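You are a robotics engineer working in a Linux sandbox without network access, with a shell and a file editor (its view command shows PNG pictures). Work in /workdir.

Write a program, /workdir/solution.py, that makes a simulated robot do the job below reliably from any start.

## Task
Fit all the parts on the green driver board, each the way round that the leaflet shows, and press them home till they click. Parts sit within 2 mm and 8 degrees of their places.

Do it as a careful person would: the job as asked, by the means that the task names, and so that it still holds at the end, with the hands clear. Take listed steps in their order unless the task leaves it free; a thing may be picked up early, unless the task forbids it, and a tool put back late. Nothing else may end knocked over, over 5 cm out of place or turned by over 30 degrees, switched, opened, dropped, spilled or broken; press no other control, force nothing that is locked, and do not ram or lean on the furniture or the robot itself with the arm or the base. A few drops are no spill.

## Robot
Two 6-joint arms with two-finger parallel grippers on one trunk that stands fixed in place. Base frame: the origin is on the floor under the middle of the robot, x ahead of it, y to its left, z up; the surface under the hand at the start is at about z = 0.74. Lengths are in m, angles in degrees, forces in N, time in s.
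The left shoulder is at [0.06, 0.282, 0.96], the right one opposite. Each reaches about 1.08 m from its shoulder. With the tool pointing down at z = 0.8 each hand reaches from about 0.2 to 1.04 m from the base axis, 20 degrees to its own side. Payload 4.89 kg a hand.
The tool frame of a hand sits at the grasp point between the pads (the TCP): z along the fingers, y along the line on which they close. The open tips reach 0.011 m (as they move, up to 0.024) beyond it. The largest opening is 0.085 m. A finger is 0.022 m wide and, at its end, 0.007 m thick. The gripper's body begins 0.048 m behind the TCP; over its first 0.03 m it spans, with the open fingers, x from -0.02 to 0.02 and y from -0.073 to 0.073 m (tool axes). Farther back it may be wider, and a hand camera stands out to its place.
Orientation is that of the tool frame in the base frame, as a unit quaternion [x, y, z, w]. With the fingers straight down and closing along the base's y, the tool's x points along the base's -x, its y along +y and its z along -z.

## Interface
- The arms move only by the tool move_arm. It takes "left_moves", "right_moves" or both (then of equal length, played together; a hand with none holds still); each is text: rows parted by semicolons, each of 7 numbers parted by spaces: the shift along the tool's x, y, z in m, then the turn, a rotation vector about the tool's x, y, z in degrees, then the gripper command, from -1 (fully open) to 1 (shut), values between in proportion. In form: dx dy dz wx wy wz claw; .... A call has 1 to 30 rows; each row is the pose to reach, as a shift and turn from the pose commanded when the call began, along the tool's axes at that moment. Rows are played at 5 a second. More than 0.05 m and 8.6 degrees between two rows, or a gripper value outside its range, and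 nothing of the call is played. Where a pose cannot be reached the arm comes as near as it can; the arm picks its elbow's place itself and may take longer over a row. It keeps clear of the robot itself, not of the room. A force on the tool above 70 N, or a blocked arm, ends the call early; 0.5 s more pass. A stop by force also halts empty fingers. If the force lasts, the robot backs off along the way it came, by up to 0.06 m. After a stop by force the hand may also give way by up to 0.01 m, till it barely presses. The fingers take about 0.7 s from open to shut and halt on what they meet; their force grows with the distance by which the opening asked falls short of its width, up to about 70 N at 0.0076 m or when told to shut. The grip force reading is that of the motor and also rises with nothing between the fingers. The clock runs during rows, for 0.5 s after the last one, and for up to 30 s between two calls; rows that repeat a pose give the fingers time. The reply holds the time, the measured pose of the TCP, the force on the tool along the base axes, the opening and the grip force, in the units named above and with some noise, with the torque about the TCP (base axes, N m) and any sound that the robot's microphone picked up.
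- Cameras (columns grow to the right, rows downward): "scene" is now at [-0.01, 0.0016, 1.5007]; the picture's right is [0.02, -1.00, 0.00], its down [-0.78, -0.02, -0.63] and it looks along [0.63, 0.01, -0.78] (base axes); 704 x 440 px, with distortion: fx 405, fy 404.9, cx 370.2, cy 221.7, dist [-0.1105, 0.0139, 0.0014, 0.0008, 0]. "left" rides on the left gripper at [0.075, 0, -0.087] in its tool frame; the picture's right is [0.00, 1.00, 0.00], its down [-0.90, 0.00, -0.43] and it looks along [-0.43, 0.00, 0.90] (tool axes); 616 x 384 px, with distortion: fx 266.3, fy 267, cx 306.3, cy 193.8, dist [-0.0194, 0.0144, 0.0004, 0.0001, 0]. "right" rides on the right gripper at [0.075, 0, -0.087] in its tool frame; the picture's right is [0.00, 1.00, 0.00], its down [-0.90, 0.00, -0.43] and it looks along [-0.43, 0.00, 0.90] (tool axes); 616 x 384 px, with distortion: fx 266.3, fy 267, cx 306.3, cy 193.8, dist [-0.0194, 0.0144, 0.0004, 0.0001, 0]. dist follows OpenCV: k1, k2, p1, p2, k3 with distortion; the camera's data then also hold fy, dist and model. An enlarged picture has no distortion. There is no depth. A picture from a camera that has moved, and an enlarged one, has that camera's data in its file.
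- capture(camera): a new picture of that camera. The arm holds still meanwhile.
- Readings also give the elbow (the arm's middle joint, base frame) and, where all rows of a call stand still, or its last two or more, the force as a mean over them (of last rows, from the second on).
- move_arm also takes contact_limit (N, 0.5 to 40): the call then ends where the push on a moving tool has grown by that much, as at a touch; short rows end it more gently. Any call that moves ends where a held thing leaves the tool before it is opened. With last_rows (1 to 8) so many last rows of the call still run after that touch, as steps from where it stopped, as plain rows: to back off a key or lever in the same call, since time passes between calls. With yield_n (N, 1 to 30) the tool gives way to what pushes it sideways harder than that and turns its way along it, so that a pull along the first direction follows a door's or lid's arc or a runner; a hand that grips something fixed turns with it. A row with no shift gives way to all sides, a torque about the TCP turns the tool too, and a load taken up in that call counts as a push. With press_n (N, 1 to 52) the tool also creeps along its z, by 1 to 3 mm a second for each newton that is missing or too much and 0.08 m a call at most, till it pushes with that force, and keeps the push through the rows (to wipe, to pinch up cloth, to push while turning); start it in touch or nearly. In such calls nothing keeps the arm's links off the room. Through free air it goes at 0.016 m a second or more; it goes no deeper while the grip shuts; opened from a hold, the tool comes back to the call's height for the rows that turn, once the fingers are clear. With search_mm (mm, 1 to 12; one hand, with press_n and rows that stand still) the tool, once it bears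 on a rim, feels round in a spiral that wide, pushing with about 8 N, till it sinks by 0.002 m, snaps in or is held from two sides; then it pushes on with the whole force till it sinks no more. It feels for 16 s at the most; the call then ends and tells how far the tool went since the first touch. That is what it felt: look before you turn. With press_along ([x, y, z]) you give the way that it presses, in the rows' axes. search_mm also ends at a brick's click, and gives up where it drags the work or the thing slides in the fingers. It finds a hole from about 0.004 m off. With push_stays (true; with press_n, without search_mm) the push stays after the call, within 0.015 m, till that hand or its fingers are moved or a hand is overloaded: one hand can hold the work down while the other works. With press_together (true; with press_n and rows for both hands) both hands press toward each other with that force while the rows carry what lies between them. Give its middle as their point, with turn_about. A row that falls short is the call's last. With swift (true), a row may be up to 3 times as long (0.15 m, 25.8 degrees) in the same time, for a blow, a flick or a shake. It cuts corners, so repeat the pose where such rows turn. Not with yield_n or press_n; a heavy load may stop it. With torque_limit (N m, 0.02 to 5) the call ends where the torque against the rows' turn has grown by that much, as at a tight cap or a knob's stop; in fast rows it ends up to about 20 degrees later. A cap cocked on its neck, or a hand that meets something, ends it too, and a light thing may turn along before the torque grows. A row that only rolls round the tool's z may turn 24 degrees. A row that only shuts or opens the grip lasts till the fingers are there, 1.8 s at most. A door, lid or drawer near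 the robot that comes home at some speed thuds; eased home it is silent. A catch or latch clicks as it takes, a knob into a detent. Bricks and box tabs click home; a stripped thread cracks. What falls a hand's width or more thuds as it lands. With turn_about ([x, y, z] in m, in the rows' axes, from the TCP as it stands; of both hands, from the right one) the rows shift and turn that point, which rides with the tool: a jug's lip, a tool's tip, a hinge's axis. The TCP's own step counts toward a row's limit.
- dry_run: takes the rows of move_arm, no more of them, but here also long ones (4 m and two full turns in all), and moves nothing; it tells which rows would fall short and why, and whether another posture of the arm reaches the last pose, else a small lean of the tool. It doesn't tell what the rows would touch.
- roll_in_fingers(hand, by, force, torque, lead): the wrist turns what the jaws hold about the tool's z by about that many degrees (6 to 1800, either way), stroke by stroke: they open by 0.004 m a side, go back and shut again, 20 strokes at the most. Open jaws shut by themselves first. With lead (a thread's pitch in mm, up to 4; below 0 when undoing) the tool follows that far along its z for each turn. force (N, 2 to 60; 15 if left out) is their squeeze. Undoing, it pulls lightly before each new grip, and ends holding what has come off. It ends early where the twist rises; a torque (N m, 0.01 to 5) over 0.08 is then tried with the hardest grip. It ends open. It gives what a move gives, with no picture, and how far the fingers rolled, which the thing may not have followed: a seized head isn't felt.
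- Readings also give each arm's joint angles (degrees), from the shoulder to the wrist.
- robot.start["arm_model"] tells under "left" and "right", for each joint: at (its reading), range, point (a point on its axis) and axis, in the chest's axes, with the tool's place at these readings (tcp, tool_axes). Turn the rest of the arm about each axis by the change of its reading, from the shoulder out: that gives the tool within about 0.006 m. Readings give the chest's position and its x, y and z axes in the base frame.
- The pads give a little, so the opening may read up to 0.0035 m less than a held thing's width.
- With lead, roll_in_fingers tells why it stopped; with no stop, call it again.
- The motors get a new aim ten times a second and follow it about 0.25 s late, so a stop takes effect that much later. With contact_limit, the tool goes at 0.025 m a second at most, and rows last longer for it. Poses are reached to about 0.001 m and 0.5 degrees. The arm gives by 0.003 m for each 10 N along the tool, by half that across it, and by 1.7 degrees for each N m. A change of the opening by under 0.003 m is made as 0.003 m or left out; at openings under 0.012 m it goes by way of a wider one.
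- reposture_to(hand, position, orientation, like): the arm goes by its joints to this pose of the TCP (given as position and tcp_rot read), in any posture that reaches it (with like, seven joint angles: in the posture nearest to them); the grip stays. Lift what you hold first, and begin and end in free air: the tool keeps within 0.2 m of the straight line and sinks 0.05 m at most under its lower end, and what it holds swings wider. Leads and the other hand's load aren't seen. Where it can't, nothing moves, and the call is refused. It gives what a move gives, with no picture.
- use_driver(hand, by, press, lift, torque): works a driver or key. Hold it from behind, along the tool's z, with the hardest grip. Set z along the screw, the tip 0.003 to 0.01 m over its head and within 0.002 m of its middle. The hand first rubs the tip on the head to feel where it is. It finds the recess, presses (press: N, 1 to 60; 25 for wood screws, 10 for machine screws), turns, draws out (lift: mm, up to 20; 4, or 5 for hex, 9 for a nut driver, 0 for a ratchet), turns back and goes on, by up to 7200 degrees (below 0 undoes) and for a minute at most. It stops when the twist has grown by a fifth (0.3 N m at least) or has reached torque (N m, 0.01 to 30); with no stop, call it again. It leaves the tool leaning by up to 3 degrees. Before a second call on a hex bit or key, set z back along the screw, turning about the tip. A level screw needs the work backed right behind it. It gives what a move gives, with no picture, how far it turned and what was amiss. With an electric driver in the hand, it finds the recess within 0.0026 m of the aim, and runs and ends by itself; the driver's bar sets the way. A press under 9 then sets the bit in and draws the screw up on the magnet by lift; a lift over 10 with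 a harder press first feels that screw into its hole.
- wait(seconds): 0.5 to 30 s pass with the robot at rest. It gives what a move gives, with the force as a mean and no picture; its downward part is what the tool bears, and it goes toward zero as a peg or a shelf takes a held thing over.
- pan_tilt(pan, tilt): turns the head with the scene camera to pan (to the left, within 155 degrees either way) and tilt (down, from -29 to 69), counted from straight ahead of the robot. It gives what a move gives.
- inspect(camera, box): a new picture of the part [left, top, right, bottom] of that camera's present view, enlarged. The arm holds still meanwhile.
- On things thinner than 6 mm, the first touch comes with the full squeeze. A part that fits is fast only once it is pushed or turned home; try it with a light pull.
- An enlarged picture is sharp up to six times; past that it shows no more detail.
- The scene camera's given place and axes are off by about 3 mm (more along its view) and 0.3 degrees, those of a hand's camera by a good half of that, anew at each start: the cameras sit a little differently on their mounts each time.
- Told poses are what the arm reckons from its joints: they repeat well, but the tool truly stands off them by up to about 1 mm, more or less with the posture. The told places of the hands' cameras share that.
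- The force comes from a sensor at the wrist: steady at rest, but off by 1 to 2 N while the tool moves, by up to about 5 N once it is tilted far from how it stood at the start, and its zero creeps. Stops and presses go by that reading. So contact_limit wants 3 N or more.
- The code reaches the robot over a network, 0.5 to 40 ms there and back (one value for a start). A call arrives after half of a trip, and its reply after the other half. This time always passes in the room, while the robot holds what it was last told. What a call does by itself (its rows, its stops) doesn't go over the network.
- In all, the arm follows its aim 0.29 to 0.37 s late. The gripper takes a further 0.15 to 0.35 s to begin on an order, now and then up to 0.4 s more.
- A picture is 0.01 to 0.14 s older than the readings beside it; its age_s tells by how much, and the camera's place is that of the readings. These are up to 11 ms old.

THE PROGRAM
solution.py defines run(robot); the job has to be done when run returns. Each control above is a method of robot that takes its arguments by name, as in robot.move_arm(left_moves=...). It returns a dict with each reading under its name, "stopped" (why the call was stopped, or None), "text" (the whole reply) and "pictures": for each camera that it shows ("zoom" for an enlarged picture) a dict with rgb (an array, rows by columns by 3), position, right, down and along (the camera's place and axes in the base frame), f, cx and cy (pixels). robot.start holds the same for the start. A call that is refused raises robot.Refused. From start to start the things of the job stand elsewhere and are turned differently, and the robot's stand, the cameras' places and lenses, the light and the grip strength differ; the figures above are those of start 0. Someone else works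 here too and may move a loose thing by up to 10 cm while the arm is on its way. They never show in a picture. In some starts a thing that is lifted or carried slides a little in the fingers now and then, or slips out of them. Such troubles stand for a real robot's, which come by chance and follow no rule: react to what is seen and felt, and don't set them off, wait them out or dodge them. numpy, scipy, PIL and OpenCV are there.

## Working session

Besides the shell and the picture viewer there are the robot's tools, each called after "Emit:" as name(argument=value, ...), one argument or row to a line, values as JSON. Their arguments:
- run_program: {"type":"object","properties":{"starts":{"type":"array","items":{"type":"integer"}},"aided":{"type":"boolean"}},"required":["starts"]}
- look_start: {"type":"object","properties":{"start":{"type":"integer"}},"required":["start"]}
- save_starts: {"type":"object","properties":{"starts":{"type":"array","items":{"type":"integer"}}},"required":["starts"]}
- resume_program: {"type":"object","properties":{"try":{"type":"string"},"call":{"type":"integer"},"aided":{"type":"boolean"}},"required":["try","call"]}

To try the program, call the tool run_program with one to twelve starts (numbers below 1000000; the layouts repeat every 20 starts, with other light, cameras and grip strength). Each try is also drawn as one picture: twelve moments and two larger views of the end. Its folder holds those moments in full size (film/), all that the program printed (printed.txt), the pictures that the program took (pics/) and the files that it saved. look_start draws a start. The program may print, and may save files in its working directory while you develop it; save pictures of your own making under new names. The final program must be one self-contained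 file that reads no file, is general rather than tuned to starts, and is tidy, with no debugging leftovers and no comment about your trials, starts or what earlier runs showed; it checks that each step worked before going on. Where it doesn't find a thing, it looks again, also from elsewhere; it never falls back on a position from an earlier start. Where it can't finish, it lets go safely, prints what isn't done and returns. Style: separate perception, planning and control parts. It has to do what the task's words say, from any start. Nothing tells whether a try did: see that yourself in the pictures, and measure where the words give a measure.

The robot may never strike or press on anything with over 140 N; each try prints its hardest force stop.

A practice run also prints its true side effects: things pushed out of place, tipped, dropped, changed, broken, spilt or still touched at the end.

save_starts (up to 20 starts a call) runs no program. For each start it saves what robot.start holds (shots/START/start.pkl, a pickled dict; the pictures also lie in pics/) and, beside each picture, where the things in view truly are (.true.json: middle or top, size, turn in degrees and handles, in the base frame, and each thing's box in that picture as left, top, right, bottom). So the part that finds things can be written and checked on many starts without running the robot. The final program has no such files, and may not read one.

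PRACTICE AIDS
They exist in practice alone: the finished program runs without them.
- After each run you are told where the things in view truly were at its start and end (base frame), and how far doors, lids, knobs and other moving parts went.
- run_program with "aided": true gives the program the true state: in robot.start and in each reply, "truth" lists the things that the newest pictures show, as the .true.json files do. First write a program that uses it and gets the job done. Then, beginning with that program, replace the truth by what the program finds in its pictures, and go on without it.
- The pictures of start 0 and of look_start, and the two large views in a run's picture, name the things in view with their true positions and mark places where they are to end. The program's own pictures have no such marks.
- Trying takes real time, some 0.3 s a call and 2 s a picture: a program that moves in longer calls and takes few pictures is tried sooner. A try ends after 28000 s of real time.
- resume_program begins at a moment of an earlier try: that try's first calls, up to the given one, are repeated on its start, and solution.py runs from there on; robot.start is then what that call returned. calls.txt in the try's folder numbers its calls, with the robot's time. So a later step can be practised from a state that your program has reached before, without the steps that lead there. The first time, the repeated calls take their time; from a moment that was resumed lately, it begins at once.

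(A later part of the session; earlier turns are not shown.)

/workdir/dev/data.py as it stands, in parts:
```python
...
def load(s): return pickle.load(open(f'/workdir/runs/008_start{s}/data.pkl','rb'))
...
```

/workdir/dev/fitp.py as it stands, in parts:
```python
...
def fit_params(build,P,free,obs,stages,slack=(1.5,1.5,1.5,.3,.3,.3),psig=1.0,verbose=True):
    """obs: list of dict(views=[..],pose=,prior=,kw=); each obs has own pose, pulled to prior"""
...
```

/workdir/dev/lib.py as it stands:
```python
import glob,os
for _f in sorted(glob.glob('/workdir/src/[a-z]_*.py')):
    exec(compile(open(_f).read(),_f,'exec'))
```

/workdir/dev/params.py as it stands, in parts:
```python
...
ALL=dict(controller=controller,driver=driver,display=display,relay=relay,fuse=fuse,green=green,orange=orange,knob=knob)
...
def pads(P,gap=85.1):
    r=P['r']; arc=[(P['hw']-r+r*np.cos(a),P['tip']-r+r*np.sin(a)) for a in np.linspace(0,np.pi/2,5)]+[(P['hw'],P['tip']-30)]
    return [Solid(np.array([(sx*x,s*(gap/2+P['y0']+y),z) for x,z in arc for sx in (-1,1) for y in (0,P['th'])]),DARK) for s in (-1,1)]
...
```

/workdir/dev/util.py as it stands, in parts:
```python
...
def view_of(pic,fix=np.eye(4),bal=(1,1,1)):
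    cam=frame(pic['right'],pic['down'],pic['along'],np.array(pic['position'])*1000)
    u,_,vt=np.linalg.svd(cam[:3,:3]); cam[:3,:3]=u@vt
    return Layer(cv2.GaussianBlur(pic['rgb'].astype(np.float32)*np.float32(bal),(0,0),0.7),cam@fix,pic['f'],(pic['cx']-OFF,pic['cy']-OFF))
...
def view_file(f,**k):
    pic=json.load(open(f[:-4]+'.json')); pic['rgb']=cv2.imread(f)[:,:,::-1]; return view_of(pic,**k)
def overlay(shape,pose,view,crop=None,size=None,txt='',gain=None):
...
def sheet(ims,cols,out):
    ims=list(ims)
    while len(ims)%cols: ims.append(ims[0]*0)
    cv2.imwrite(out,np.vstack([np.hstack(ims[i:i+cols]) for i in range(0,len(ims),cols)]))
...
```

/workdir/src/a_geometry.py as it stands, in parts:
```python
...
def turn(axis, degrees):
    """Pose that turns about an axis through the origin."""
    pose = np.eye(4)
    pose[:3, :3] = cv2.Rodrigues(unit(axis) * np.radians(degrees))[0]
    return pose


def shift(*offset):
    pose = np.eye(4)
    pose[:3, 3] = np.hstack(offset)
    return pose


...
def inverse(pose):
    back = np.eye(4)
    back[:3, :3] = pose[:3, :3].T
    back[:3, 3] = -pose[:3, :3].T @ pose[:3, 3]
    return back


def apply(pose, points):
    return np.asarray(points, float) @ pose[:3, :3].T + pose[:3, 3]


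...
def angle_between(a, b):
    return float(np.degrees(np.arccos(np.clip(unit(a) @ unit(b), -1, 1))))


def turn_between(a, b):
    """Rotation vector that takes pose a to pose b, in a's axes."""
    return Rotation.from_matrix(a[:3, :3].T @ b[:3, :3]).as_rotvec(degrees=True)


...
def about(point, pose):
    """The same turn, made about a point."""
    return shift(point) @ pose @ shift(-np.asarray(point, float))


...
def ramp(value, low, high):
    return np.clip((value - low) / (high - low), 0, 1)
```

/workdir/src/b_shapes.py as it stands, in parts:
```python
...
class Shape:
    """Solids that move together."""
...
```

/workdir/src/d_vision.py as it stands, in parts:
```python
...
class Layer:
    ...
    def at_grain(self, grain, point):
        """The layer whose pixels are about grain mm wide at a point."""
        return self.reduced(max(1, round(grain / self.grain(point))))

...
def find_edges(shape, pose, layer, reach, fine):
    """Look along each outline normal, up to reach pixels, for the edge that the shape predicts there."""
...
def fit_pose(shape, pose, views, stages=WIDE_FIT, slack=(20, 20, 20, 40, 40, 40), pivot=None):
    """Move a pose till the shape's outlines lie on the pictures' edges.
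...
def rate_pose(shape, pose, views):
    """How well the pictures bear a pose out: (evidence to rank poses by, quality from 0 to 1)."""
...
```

View /workdir/tmp/a.png

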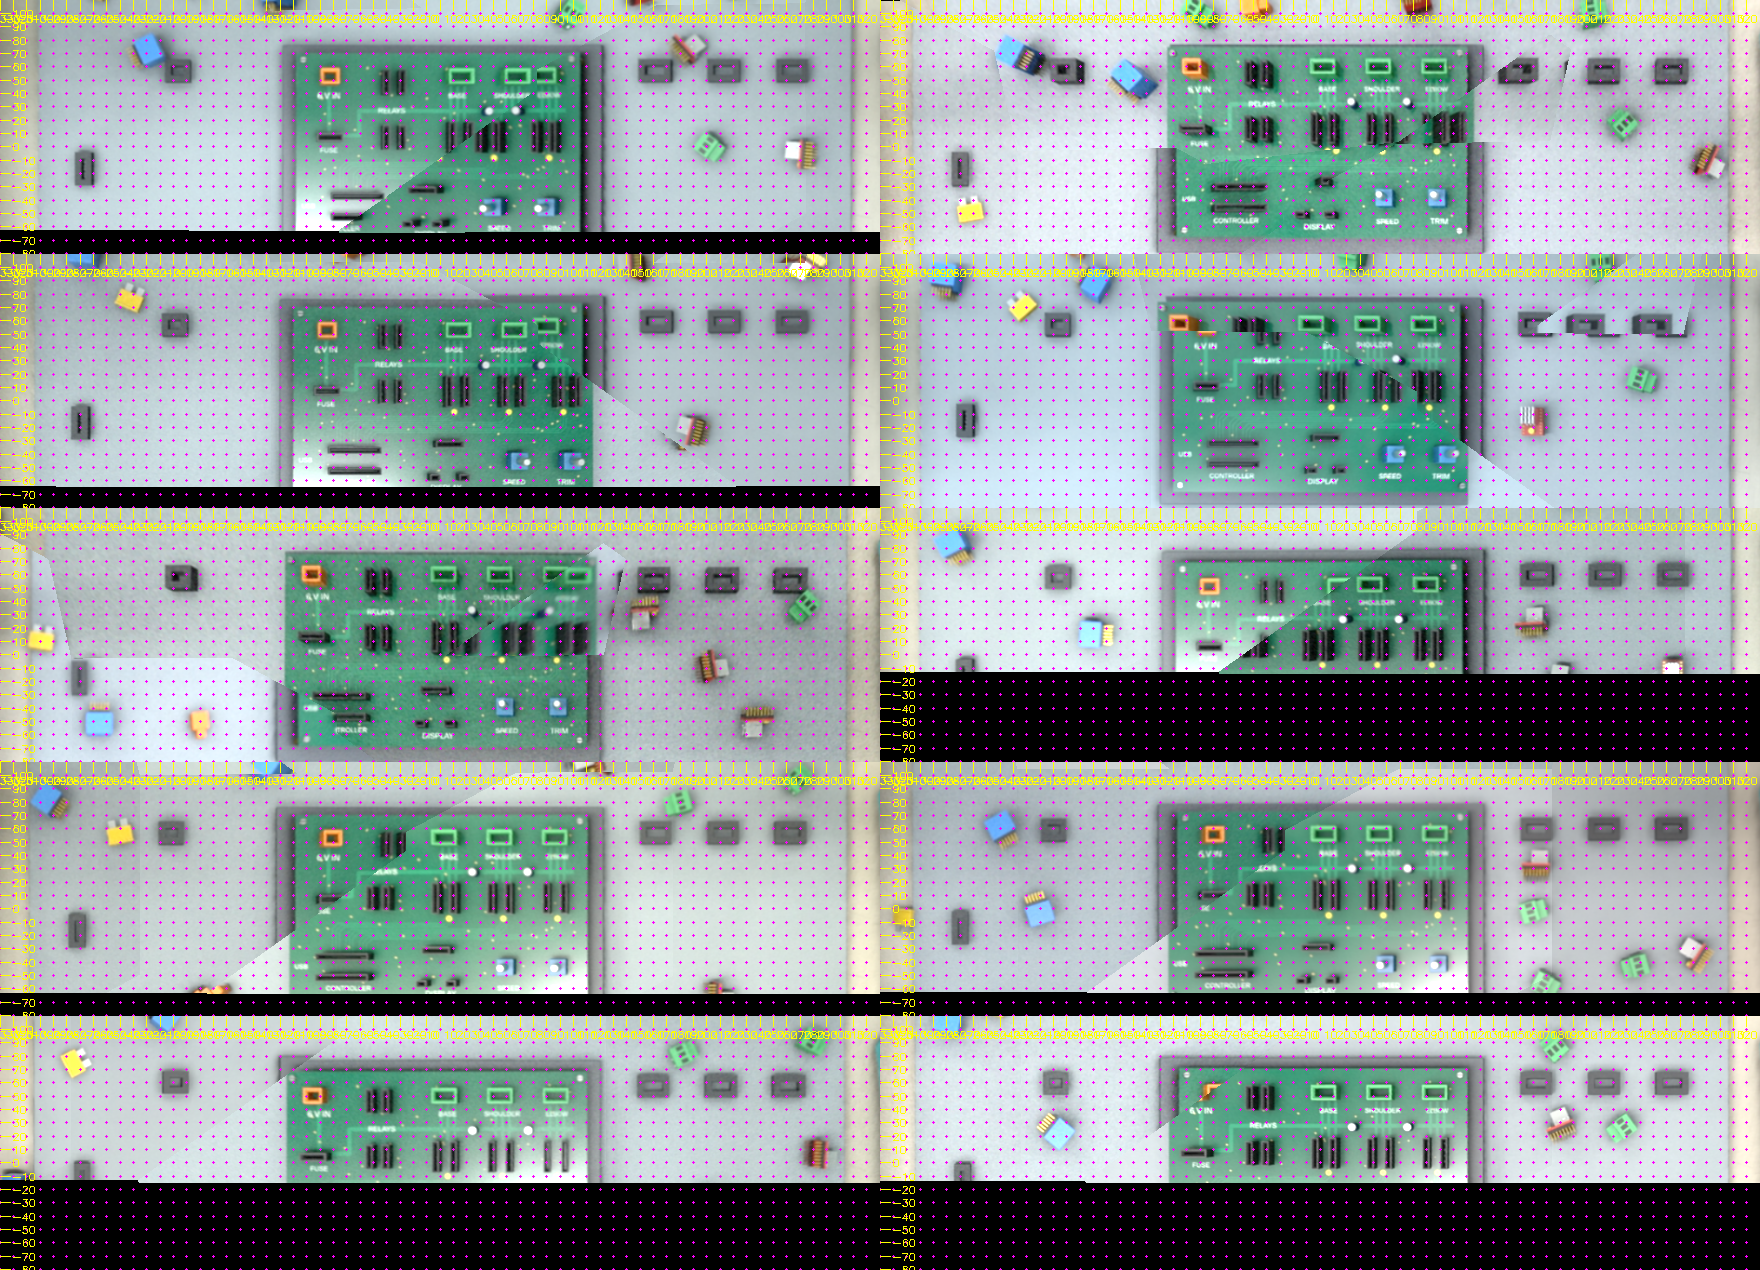

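```bash
cd /workdir/dev && python - <<'E'
import pickle,numpy as np
s=pickle.load(open('../shots/0/start.pkl','rb'))
print([k for k in s])
for side in ('left','right'):
    m=s['arm_model'][side]
    for k,v in m.items():
        if isinstance(v,list) and isinstance(v[0],dict):
            for j in v: print('  ',j)
        else: print(k,v)
print({k:v for k,v in s['arm_model'].items() if k not in('left','right')})
print({k:v for k,v in s['pictures']['left'].items() if k!='rgb'})
print(s['text'][:100])
for i in range(0,20,3):
    s=pickle.load(open(f'../shots/{i}/start.pkl','rb')); print(s['chest position'],s['chest axes'][0],s['left_position'],s['right_position'],s['left_tcp_rot'])
E
```

```text
['stopped', 'text', 'time_s', 'left_position', 'left_tcp_rot', 'left_wrist_force', 'left_wrist_torque', 'left_finger_gap', 'left_gripper_force', 'left_joint angles', 'left_elbow', 'right_position', 'right_tcp_rot', 'right_wrist_force', 'right_wrist_torque', 'right_finger_gap', 'right_gripper_force', 'right_joint angles', 'right_elbow', 'chest position', 'chest axes', 'head pan, tilt', 'pictures', 'arm_model']
at [-0.19, 4.65, 0.01, 100.86, 105.56, 89.98, -0.17]
range [[-170.0, 170.0], [-95.0, 112.0], [0.0, 0.0], [2.0, 164.0], [-66.0, 273.0], [-170.0, 170.0], [-175.0, 175.0]]
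point [[0.06, 0.42, 0.0], [0.0604, 0.282, 0.0], [0.0604, 0.282, 0.0], [0.0945, 0.4131, 0.4236], [0.4722, 0.4143, 0.3188], [0.4726, 0.2873, 0.3188], [0.5727, 0.2876, 0.2189]]
axis [[0.0, 0.0, -1.0], [-0.0032, 1.0, 0.0], [0.0, 0.0, 0.0], [-0.0032, 1.0, 0.0], [0.0032, -1.0, 0.0], [1.0, 0.0032, 0.0009], [-0.0009, 0.0003, 1.0]]
slides [False, False, False, False, False, False, False]
tcp [0.5729, 0.2876, 0.0768]
tool_axes [[-1.0, -0.0003, -0.0009], [-0.0003, 1.0, -0.0003], [0.0009, -0.0003, -1.0]]
at [17.82, 8.9, 0.0, 88.24, 97.18, 89.94, 17.87]
range [[-170.0, 170.0], [-95.0, 112.0], [0.0, 0.0], [2.0, 164.0], [-66.0, 273.0], [-170.0, 170.0], [-175.0, 175.0]]
point [[0.06, -0.42, 0.0], [0.0178, -0.2886, 0.0], [0.0178, -0.2886, 0.0], [0.1204, -0.3932, 0.4199], [0.4907, -0.2742, 0.3712], [0.4518, -0.1533, 0.3712], [0.5471, -0.1225, 0.2712]]
axis [[0.0, 0.0, 1.0], [-0.3061, 0.952, 0.0], [0.0, 0.0, 0.0], [-0.3061, 0.952, 0.0], [0.3061, -0.952, 0.0], [-0.952, -0.3061, -0.0007], [0.0004, 0.0011, -1.0]]
slides [False, False, False, False, False, False, False]
tcp [0.5471, -0.1224, 0.1292]
tool_axes [[-1.0, 0.0007, -0.0004], [0.0007, 1.0, 0.0011], [0.0004, 0.0011, -1.0]]
{}
{'position': array([0.4976, 0.2871, 1.123 ]), 'right': array([4.0e-04, 1.0e+00, 1.1e-03]), 'down': array([ 9.023e-01, -8.000e-04,  4.310e-01]), 'along': array([ 4.310e-01,  8.000e-04, -9.023e-01]), 'f': 266.3, 'cx': 306.3, 'cy': 193.8, 'fy': 267.0, 'dist': array([-0.0194,  0.0144,  0.0004,  0.0001,  0.    ]), 'model': 'radial', 'age_s': 0.019}
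time_s: 0.0
left_position: [0.5727, 0.2878, 1.0369]
left_tcp_rot: [0.0, 1.0, 0.0, 0.001]
left_wrist_
[-0.0, 0.0001, 0.9599] [1.0, 0.0004, 0.0] [0.5727, 0.2878, 1.0369] [0.5473, -0.1222, 1.0891] [0.0, 1.0, 0.0, 0.001]
[-0.0, -0.0001, 0.9599] [1.0, 0.0, 0.0] [0.5922, 0.2948, 1.0863] [0.5192, -0.2114, 1.0312] [0.0, 1.0, 0.0, 0.0]
[-0.0001, -0.0002, 0.9601] [1.0, 0.0, 0.0] [0.5776, 0.2267, 0.9995] [0.6661, -0.3569, 0.9907] [0.0, 1.0, 0.0, 0.0]
[0.0001, -0.0, 0.96] [1.0, 0.0, 0.0] [0.6429, 0.2056, 1.0309] [0.5152, -0.2203, 1.0921] [0.0, 1.0, -0.001, 0.001]
[0.0001, -0.0002, 0.96] [1.0, 0.0, 0.0] [0.49, 0.3715, 1.0123] [0.5328, -0.1733, 1.0069] [0.0, 1.0, 0.0, 0.0]
[-0.0001, -0.0, 0.9599] [1.0, 0.0, 0.0] [0.5356, 0.1646, 1.0517] [0.5633, -0.2452, 1.0375] [0.0, 1.0, 0.0, 0.0]
[-0.0001, 0.0001, 0.9599] [1.0, 0.0004, 0.0] [0.6044, 0.1987, 1.0955] [0.6534, -0.3357, 1.0995] [-0.001, 1.0, 0.0, 0.0]
```

```bash
cd /workdir/dev && python - <<'E'
import cv2,glob,numpy as np
fs=sorted(glob.glob('../runs/006_start0/gz_*.png')); print(fs)
ims=[cv2.imread(f) for f in fs][:6]
while len(ims)%3: ims.append(ims[0]*0)
cv2.imwrite('../tmp/b.png',np.vstack([np.hstack(ims[i:i+3]) for i in range(0,len(ims),3)]))
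E
cat e4.py
```

```text
['../runs/006_start0/gz_front.png', '../runs/006_start0/gz_frontopen.png', '../runs/006_start0/gz_frontshut.png', '../runs/006_start0/gz_side.png']
def run(robot):
    L=Arm(robot,'left'); R=Arm(robot,'right')
    t0=time.time()
    for hold in (0,1,2):
        for tgt in ([0.40,0.10,0.90],[0.45,0.3,0.95]):
            L.go(tgt,DOWN,hold=hold); a=L.p.copy(); L.wait(); b=L.p.copy(); L.wait(); print('hold',hold,a-tgt,b-tgt,L.p-tgt,Rot.from_matrix(L.R@DOWN.T).as_rotvec(degrees=True))
    print('t',time.time()-t0); t0=time.time()
    for c in (-1,-0.5,0,0.2,0.4,0.6,0.8,0.9,1):
        L.go([0.35,0.2,0.78],DOWN,claw=c); L.grip(c); L.wait()
        g=L.gap
        rep=L.go([0.35,0.2,0.74],contact_limit=3,step=0.002); 
        a=L.p.copy(); f=L.f.copy(); L.wait()
        print('claw',c,'gap',g,'touch',a,f,L.p,L.f)
    print(rep['text'])
    print('t',time.time()-t0); t0=time.time()
    L.go([0.45,0.15,0.90],DOWN,claw=0.5); L.wait()
    save('own0',robot.capture(camera='left')['pictures']['left'])
    print('t',time.time()-t0); t0=time.time()
    p,Rr=look_pose([0.45,0.15,0.99],0.36,90,85)
    R.go(p,Rr); R.go(p,Rr); print(R.p,p,R.q)
    for nm,yaw,c in (('side',0,0.5),('front',90,0.5),('frontopen',90,-1),('frontshut',90,1)):
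        L.go([0.45,0.15,0.90],Rz(yaw)@DOWN,claw=c); L.grip(c); L.wait()
        rep=robot.capture(camera='right'); save('g_'+nm,rep['pictures']['right'])
        rep=robot.inspect(camera='right',box=[156,70,456,270]); save('gz_'+nm,rep['pictures']['zoom'])
        print(nm,L.p.tolist(),L.R.tolist(),L.gap,L.q)
    print('t',time.time()-t0); t0=time.time()
```

View /workdir/tmp/b.png

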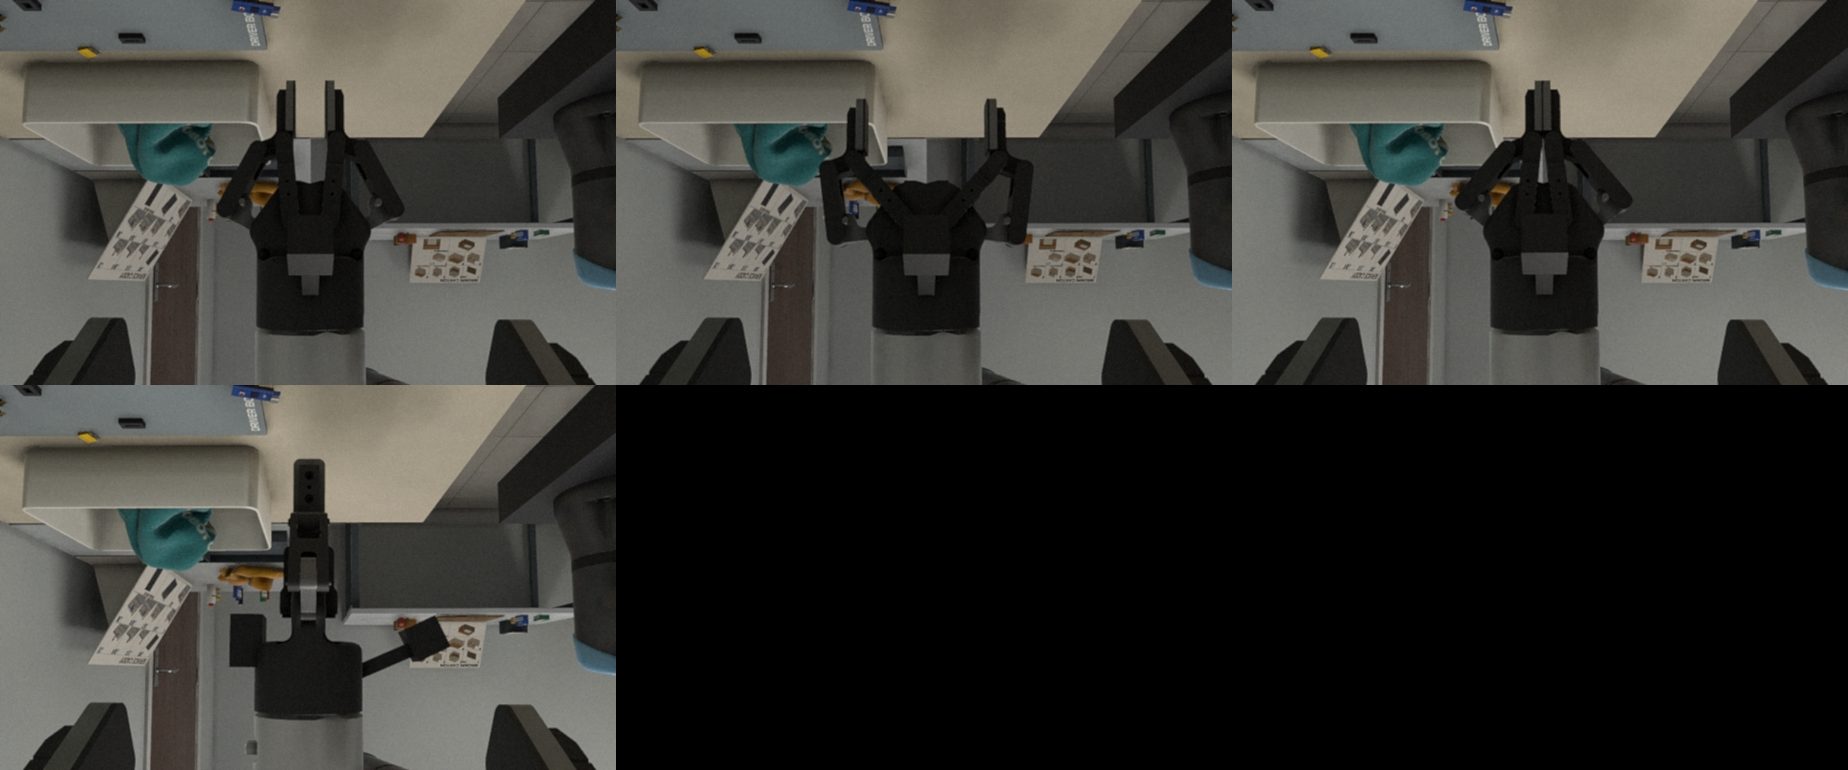

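```bash
cd /workdir && tail -5 runs/006_start0/printed.txt | cut -c1-400; cat runs/006_start0/gz_side.json
```

```text
side [0.4504, 0.1496, 0.8997] [[-0.9999820001799984, -5.999940000599995e-06, -0.0059999400005999945], [5.999940000599995e-06, 0.9999980000199999, -0.001999980000199998], [0.0059999400005999945, -0.001999980000199998, -0.9999800001999981]] 0.0209 [18.2, 6.3, 0.0, 121.4, 127.5, 89.8, 18.2]
front [0.4499, 0.15, 0.9002] [[-0.0014124265568155902, -0.999998002225521, -0.001414424331294938], [-0.999998002225521, 0.0014144243312948202, -0.001412426556815708], [0.001414424331294938, 0.001412426556815708, -0.999998002225521]] 0.0209 [18.3, 6.1, 0.0, 121.7, 127.8, 89.9, 108.1]
frontopen [0.4499, 0.15, 0.9002] [[-0.0014124265568155902, -0.999998002225521, -0.001414424331294938], [-0.999998002225521, 0.0014144243312948202, -0.001412426556815708], [0.001414424331294938, 0.001412426556815708, -0.999998002225521]] 0.0851 [18.3, 6.1, 0.0, 121.7, 127.8, 89.9, 108.1]
frontshut [0.4496, 0.1501, 0.9001] [[-0.0028137963043541126, -0.9999709917906767, 0.007078003074870189], [-0.9999869963199586, 0.002843804796757463, 0.004233197995032595], [-0.004253203656634829, -0.00706599967790885, -0.9999659903752762]] 0.0 [18.5, 6.0, 0.0, 121.9, 128.2, 90.3, 108.4]
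t 35.3910186290741
{"position": [0.4491, -0.2086, 1.0226], "right": [-1.0, 0.0023, 0.006], "down": [0.0061, 0.0934, 0.9956], "along": [0.0017, 0.9956, -0.0934], "f": 510.8, "cx": 308.5, "cy": 238.4, "age_s": 0.033}
```

```bash
cd /workdir/dev && cat > t4.py <<'E'
from fitp import *
from params import *
import pickle
pads.P.update(r=4.75,hw=10.85,th=6.55,y0=-0.2)
def support(sh,p,vs):
    t=0
    for v in vs:
        L=v.at_grain(0.2,apply(p,sh.middle)); e=find_edges(sh,p,L,4,True)
        t+=(np.exp(-(e.offsets/1.0)**2)*ramp(e.strengths,0.03,0.15)).mean()/len(vs)
    return t
st=pickle.load(open('../shots/0/start.pkl','rb')); FIX={}
for side in ('left','right'):
    pic=dict(st['pictures'][side]); K=np.array([[pic['f'],0,pic['cx']],[0,pic['fy'],pic['cy']],[0,0,1]])
    K2=np.array([[pic['f']*3,0,pic['cx']*3],[0,pic['f']*3,pic['cy']*3],[0,0,1]])
    m=cv2.initUndistortRectifyMap(K,pic['dist'],None,K2,(616*3,384*3),cv2.CV_32FC1)
    pic.update(rgb=cv2.remap(pic['rgb'],*m,cv2.INTER_CUBIC),f=K2[0,0],cx=K2[0,2],cy=K2[1,2])
    tool=shift(np.array(st[side+'_position'])*1000); tool[:3,:3]=Rotation.from_quat(st[side+'_tcp_rot']).as_matrix()
    v=view_of(pic); v.camera=inverse(tool)@v.camera; sh=Shape(pads(pads.P))
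    c=[]
    for dx in (0,-2,2):
      for dy in (0,-2.5,2.5):
        for dz in (0,-2.5,2.5):
            p=fit_pose(sh,shift(dx,dy,dz),[v],stages=((0.7,6,3),(0.35,5,2),(0.2,5,3)),slack=(3,3,3,.1,.1,.1),pivot=v.camera[:3,3]+[dx,dy,dz]); c.append((support(sh,p,[v]),p))
    c.sort(key=lambda c:-c[0]); p=c[0][1]; print(side,[(round(a,2),(apply(b,v.camera[:3,3])-v.camera[:3,3]).round(1)) for a,b in c[:4]])
    FIX[side]=inverse(v.camera)@inverse(p)@v.camera
pickle.dump(FIX,open('../tmp/fix0.pkl','wb'))
p0=pickle.load(open('../tmp/p0.pkl','rb'))
for k,(p,fs) in p0.items():
    side='right' if k in('driver','green') else 'left'; sh=Shape(ALL[k](ALL[k].P))
    for name,fx in (('raw',np.eye(4)),('cal',FIX[side])):
        vs=[view_file(f,fix=fx) for f in fs]; q=fit_pose(sh,p,vs)
        D=np.array([apply(fit_pose(sh,q,[v],slack=(1,1,1,.3,.3,.3)),sh.middle)-apply(q,sh.middle) for v in vs])
        print(k,name,apply(q,sh.middle).round(1),D.std(0).round(2),np.round(rate_pose(sh,q,vs),2))
E
time python t4.py
```

```text
left [(np.float64(0.59), array([ 1.6, -0.3, -0.3])), (np.float64(0.59), array([ 1.6, -0.2, -0.3])), (np.float64(0.59), array([ 1.6, -0.3, -0.3])), (np.float64(0.59), array([ 1.7, -0.2, -0.3]))]
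right [(np.float64(0.32), array([ 1.1, -0.2, -1.1])), (np.float64(0.31), array([ 1.1, -0.1, -1.6])), (np.float64(0.3), array([ 1.2, -0.1, -1.5])), (np.float64(0.3), array([ 1.1, -0.1, -1.6]))]
controller raw [502.  257.9 752.7] [0.28 0.21 0.16] [410.59   0.5 ]
controller cal [502.4 258.  754.5] [0.5  0.36 0.22] [351.22   0.4 ]
display raw [484.4 167.  743.9] [0.38 0.19 0.41] [343.67   0.49]
display cal [484.3 167.4 745.6] [0.61 0.53 0.18] [279.41   0.42]
orange raw [626.1 206.8 751.6] [0.24 0.22 0.08] [212.42   0.49]
orange cal [626.5 207.  753. ] [0.4  0.35 0.08] [189.62   0.4 ]
relay raw [696.  217.6 754.2] [0.31 0.25 0.1 ] [402.69   0.55]
relay cal [696.7 217.8 755.8] [0.48 0.43 0.15] [369.02   0.44]
fuse raw [704.9 360.  748.9] [0.22 0.28 0.13] [213.86   0.59]
fuse cal [704.9 360.4 750.4] [0.41 0.38 0.13] [193.85   0.51]
driver raw [ 685.1 -128.5  756.8] [0.45 0.41 0.09] [42.59  0.37]
driver cal [ 685.3 -128.5  757.3] [0.37 0.41 0.13] [13.13  0.31]
green raw [ 748.4 -126.   755.3] [0.31 0.35 0.07] [223.45   0.45]
green cal [ 748.5 -126.2  755.8] [0.43 0.49 0.14] [188.44   0.36]
real	0m12.832s
user	0m10.611s
sys	0m1.566s
```

```bash
cd /workdir/dev && cat > t5.py <<'E'
from fitp import *
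from params import *
import pickle
FIX=pickle.load(open('../tmp/fix0.pkl','rb')); p0=pickle.load(open('../tmp/p0.pkl','rb'))
FREE=dict(controller='bx bw bd bt row ux uw ud ut qx qw cx cw rx rw rt',driver='bw bd bt row hy hw hd ht py pd pt',display='bw bd bt y1 x2 y2 gy gw gd gt ty tw td',relay='w d t row',fuse='w d b m cw cd t px pw',green='w d b t ty tw td pitch ew eb et sy sd',orange='w d b t ty tw td pitch ew eb et sy sd')
ims=[];out={}
for k,(p,fs) in p0.items():
    side='right' if k in('driver','green') else 'left'; sh=Shape(ALL[k](ALL[k].P))
    vs=[view_file(f,fix=FIX[side]) for f in fs]; q=fit_pose(sh,p,vs)
    obs=[dict(views=[v],pose=q.copy(),prior=q) for v in vs]; P=ALL[k].P
    for it in range(3):
        P=fit_params(ALL[k],P,FREE[k].split(),obs,[(0.25,6),(0.12,6),(0.12,5)],slack=(.4,.4,.4,.15,.15,.15),verbose=it==2)
        sh=Shape(ALL[k](P)); q=fit_pose(sh,q,vs,NEAR_FIT)
        for o in obs: o['prior']=q
    print(k,apply(q,sh.middle).round(1),angle_between(q[:3,2],Z).__round__(1),np.round(rate_pose(sh,q,vs),2)); out[k]=P
    idx=[0,1,3,6] if len(vs)>5 else [0,1,2,4]
    ims+=[overlay(sh,obs[i]['pose'],vs[i],380 if k in('controller','display') else 280,380,k) for i in idx]
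pickle.dump(out,open('../tmp/P.pkl','wb'))
sheet(ims[:16],4,'../tmp/a.png'); sheet(ims[16:],4,'../tmp/b.png')
E
time python t5.py
```

```text
med resid 0.069 {'bx': -2.07, 'bw': 44.83, 'bd': 17.97, 'bt': 9.97, 'row': 7.57, 'ux': -20.34, 'uw': 8.15, 'ud': 7.64, 'ut': 14.13, 'qx': -10.31, 'qw': 3.31, 'qt': 11.0, 'cx': -1.07, 'cw': 8.01, 'ct': 11.1, 'rx': 11.42, 'rw': 4.45, 'rt': 12.02}
controller [502.3 258.  754.6] 0.1 [344.2    0.42]
med resid 0.05 {'bw': 27.74, 'bd': 27.84, 'bt': 10.09, 'y1': 11.86, 'x2': 10.43, 'y2': -11.88, 'gy': -0.97, 'gw': 26.47, 'gd': 16.76, 'gt': 12.07, 'ty': -11.69, 'tw': 11.9, 'td': 4.77, 'tt': 10.4}
display [484.1 167.4 745.6] 0.1 [291.61   0.45]
med resid 0.117 {'w': 10.23, 'd': 11.85, 'b': 6.02, 't': 19.03, 'ty': 0.67, 'tw': 8.32, 'td': 6.06, 'pitch': 5.03, 'ew': 3.26, 'eb': 9.63, 'et': 14.95, 'sy': -1.99, 'sd': 3.49}
orange [626.4 206.7 753.1] 88.9 [199.44   0.43]
med resid 0.068 {'w': 15.58, 'd': 18.87, 't': 23.86, 'row': 5.87}
relay [696.6 217.8 755.8] 89.3 [371.36   0.46]
med resid 0.028 {'w': 18.21, 'd': 4.08, 'b': 6.07, 'm': 16.46, 'cw': 18.78, 'cd': 5.01, 't': 18.53, 'px': 4.63, 'pw': 5.19}
fuse [705.  360.5 750.4] 86.4 [198.44   0.54]
med resid 0.202 {'bw': 15.89, 'bd': 20.66, 'bt': 10.04, 'row': 6.44, 'hy': 2.32, 'hw': 8.99, 'hd': 11.45, 'ht': 21.94, 'py': -7.31, 'pd': 4.88, 'pt': 11.74}
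driver [ 685.8 -128.3  757.2] 106.9 [20.12  0.33]
med resid 0.076 {'w': 14.91, 'd': 11.92, 'b': 6.12, 't': 18.86, 'ty': -0.08, 'tw': 13.21, 'td': 5.95, 'pitch': 5.02, 'ew': 3.32, 'eb': 9.03, 'et': 14.41, 'sy': -1.45, 'sd': 3.54}
green [ 748.8 -125.9  755.9] 90.7 [199.82   0.4 ]
real	0m10.171s
user	0m11.782s
sys	0m0.735s
```

View /workdir/tmp/a.png

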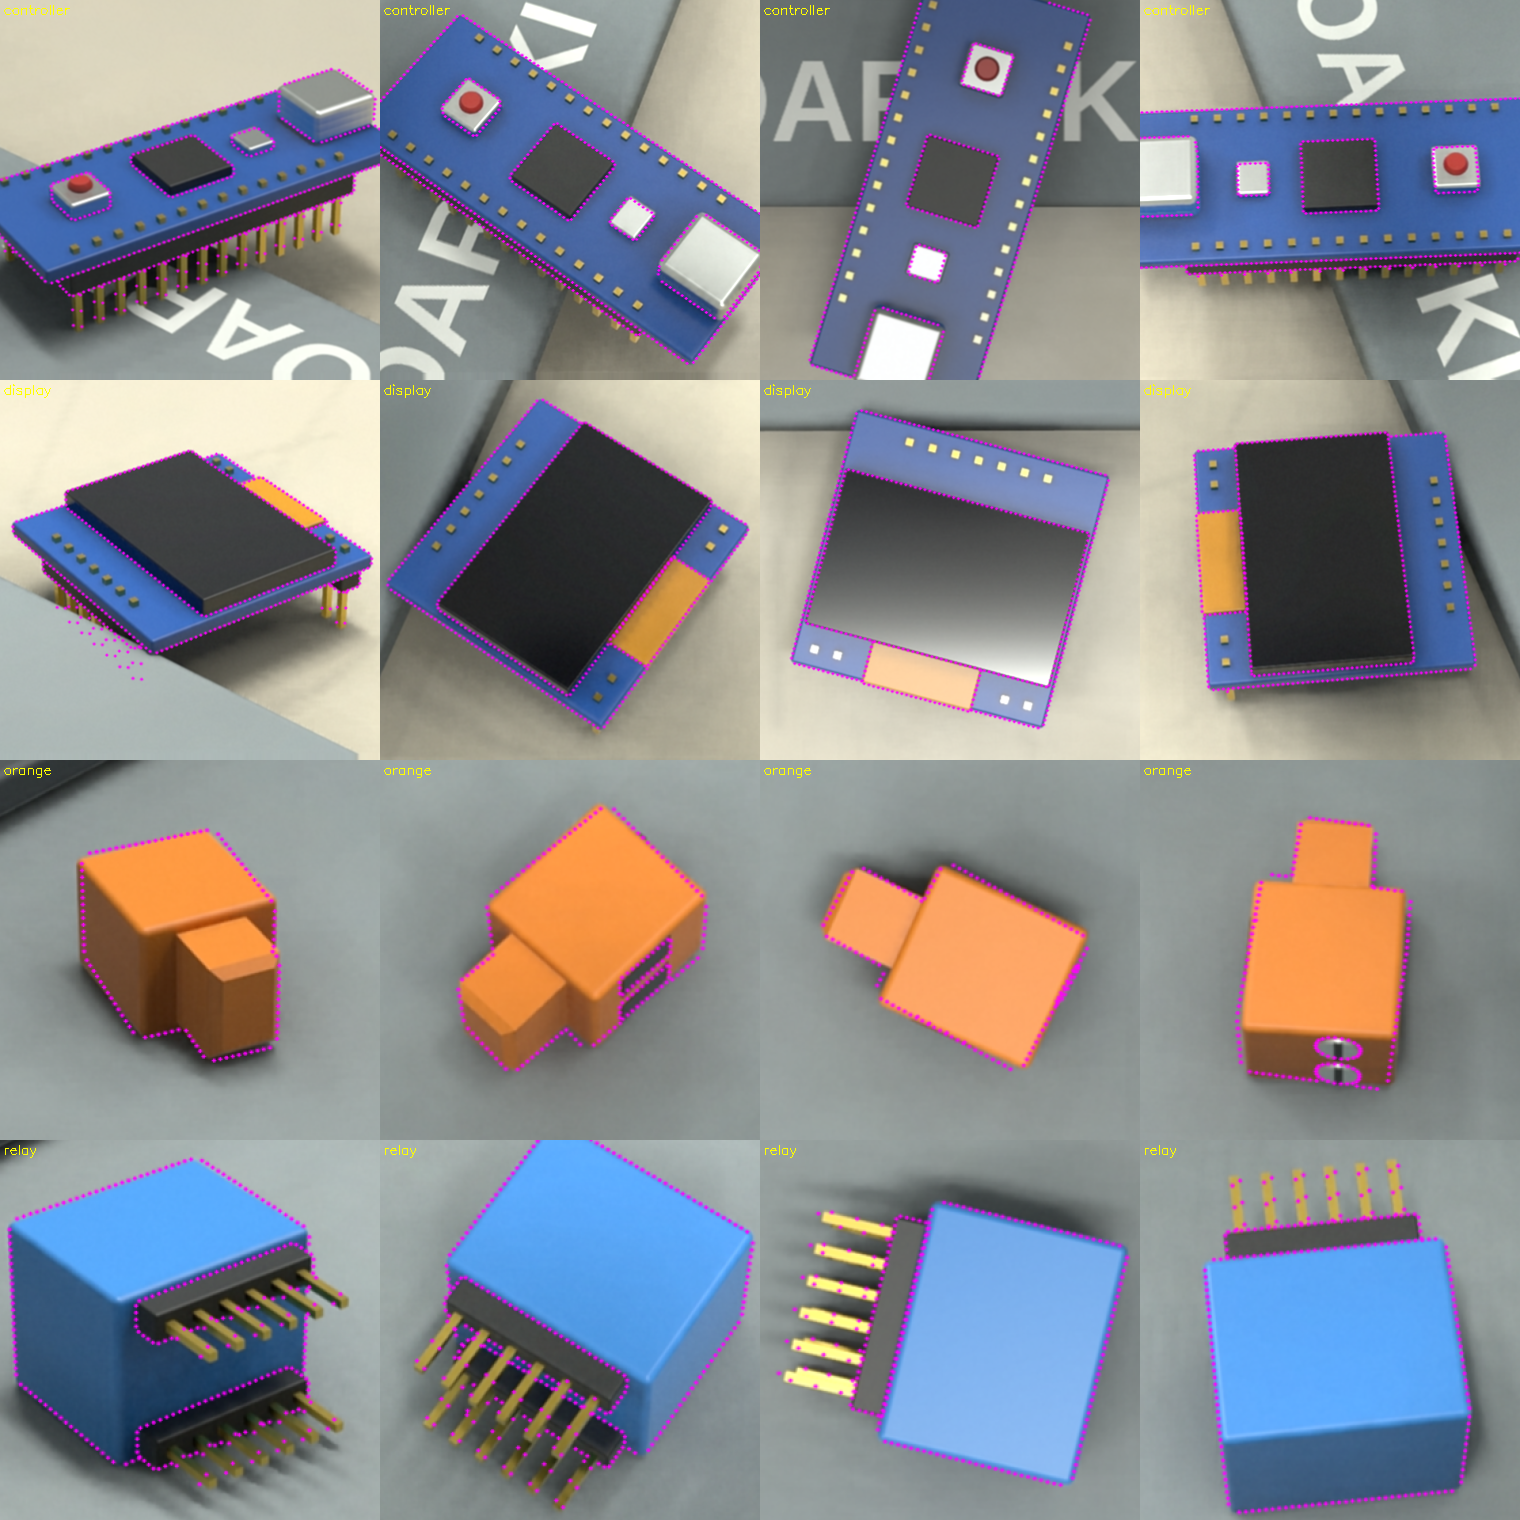

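View /workdir/tmp/b.png

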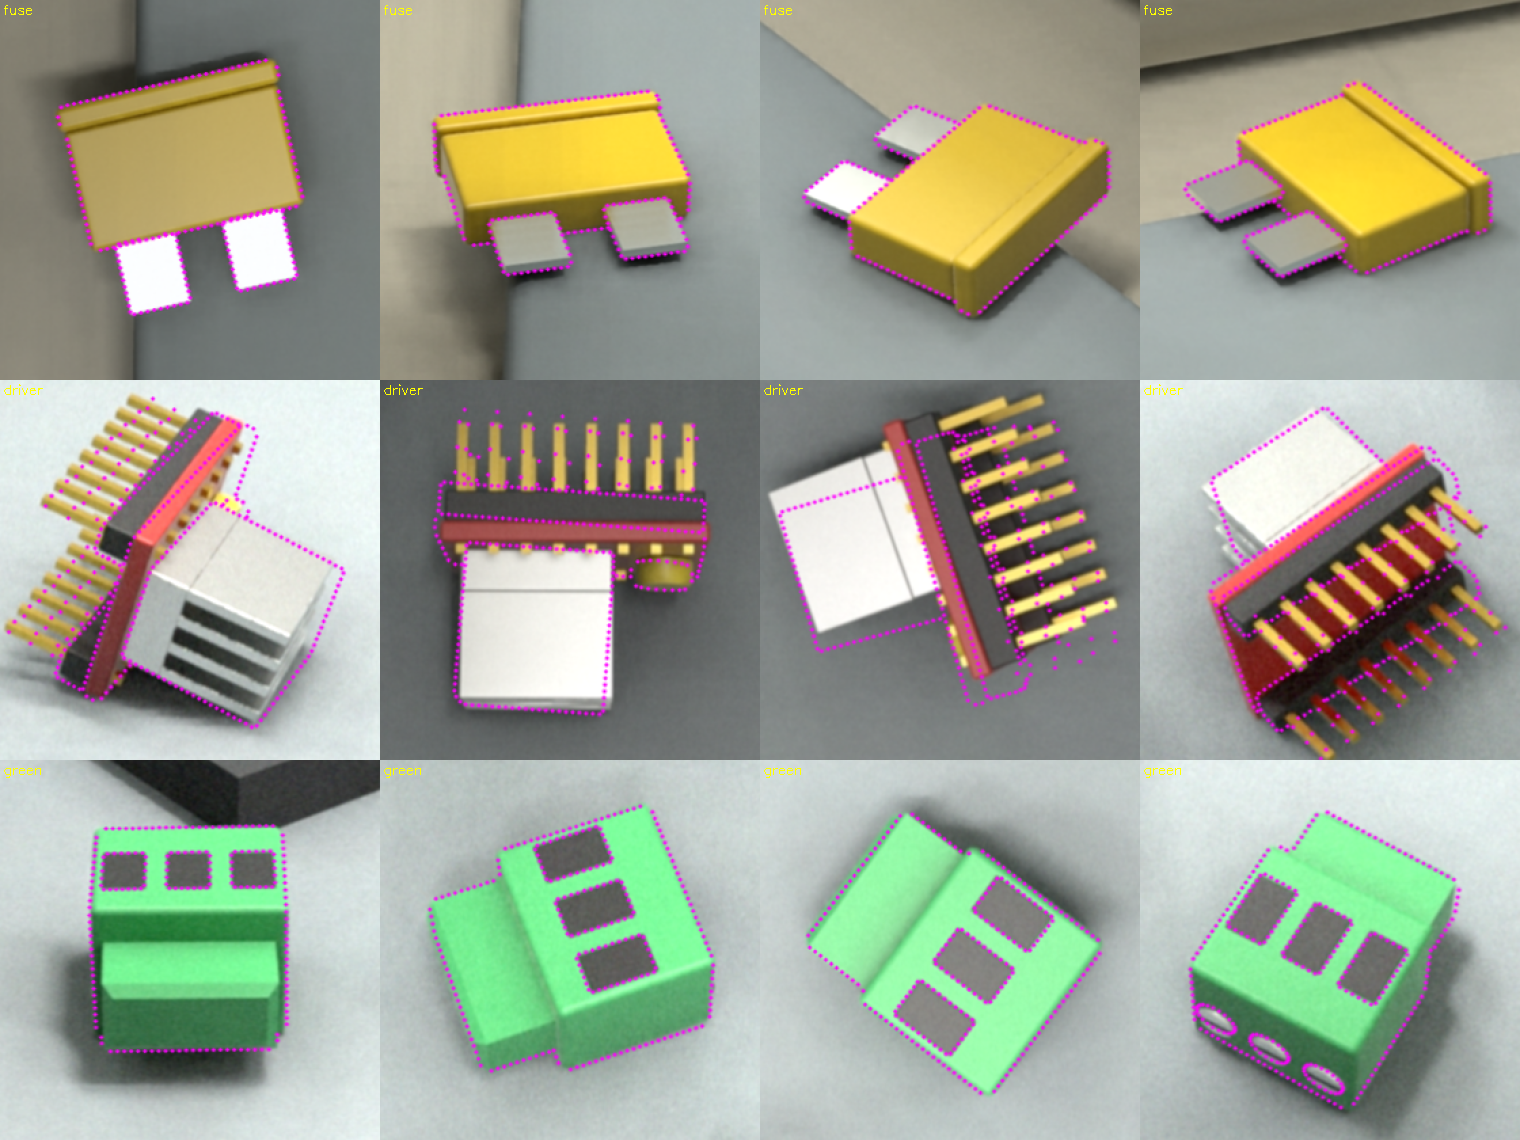

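```bash
cd /workdir/dev && cat > t6.py <<'E'
from fitp import *
from params import *
import pickle
FIX=pickle.load(open('../tmp/fix0.pkl','rb')); p0=pickle.load(open('../tmp/p0.pkl','rb'))
k='driver'; p,fs=p0[k]; P=dict(ALL[k].P); sh=Shape(ALL[k](P))
vs=[view_file(f,fix=FIX['right']) for f in fs]
rng=np.random.default_rng(0); res=[]
for i in range(25):
    q=shift(rng.normal(0,1.5,3))@about(apply(p,sh.middle),turn(rng.normal(0,1,3),rng.normal(0,5)))@p
    q=fit_pose(sh,q,vs); res.append((*rate_pose(sh,q,vs),q))
res.sort(key=lambda r:-r[0])
for e,ql,q in res[::3]: print(round(e),round(ql,2),apply(q,sh.middle).round(1),round(angle_between(q[:3,2],Z),1),turn_between(res[0][2],q).round(1))
q=res[0][2]
sheet([overlay(sh,q,v,300,380,f[-14:]) for v,f in zip(vs,fs)],4,'../tmp/a.png')
E
time python t6.py
```

```text
14 0.31 [ 685.3 -128.5  757.3] 107.5 [0. 0. 0.]
14 0.31 [ 685.3 -128.5  757.3] 107.5 [ 0.  0. -0.]
14 0.31 [ 685.3 -128.5  757.3] 107.5 [-0.  0. -0.]
14 0.31 [ 685.3 -128.5  757.3] 107.5 [ 0.  0. -0.]
13 0.31 [ 685.3 -128.5  757.3] 107.5 [-0. -0.  0.]
13 0.31 [ 685.3 -128.5  757.3] 107.5 [ 0. -0. -0.]
13 0.31 [ 685.3 -128.5  757.3] 107.5 [-0. -0. -0.]
13 0.31 [ 685.3 -128.5  757.3] 107.5 [-0.  0.  0.]
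13 0.31 [ 685.3 -128.5  757.3] 107.5 [ 0.  0. -0.]
real	0m6.125s
user	0m5.332s
sys	0m0.131s
```

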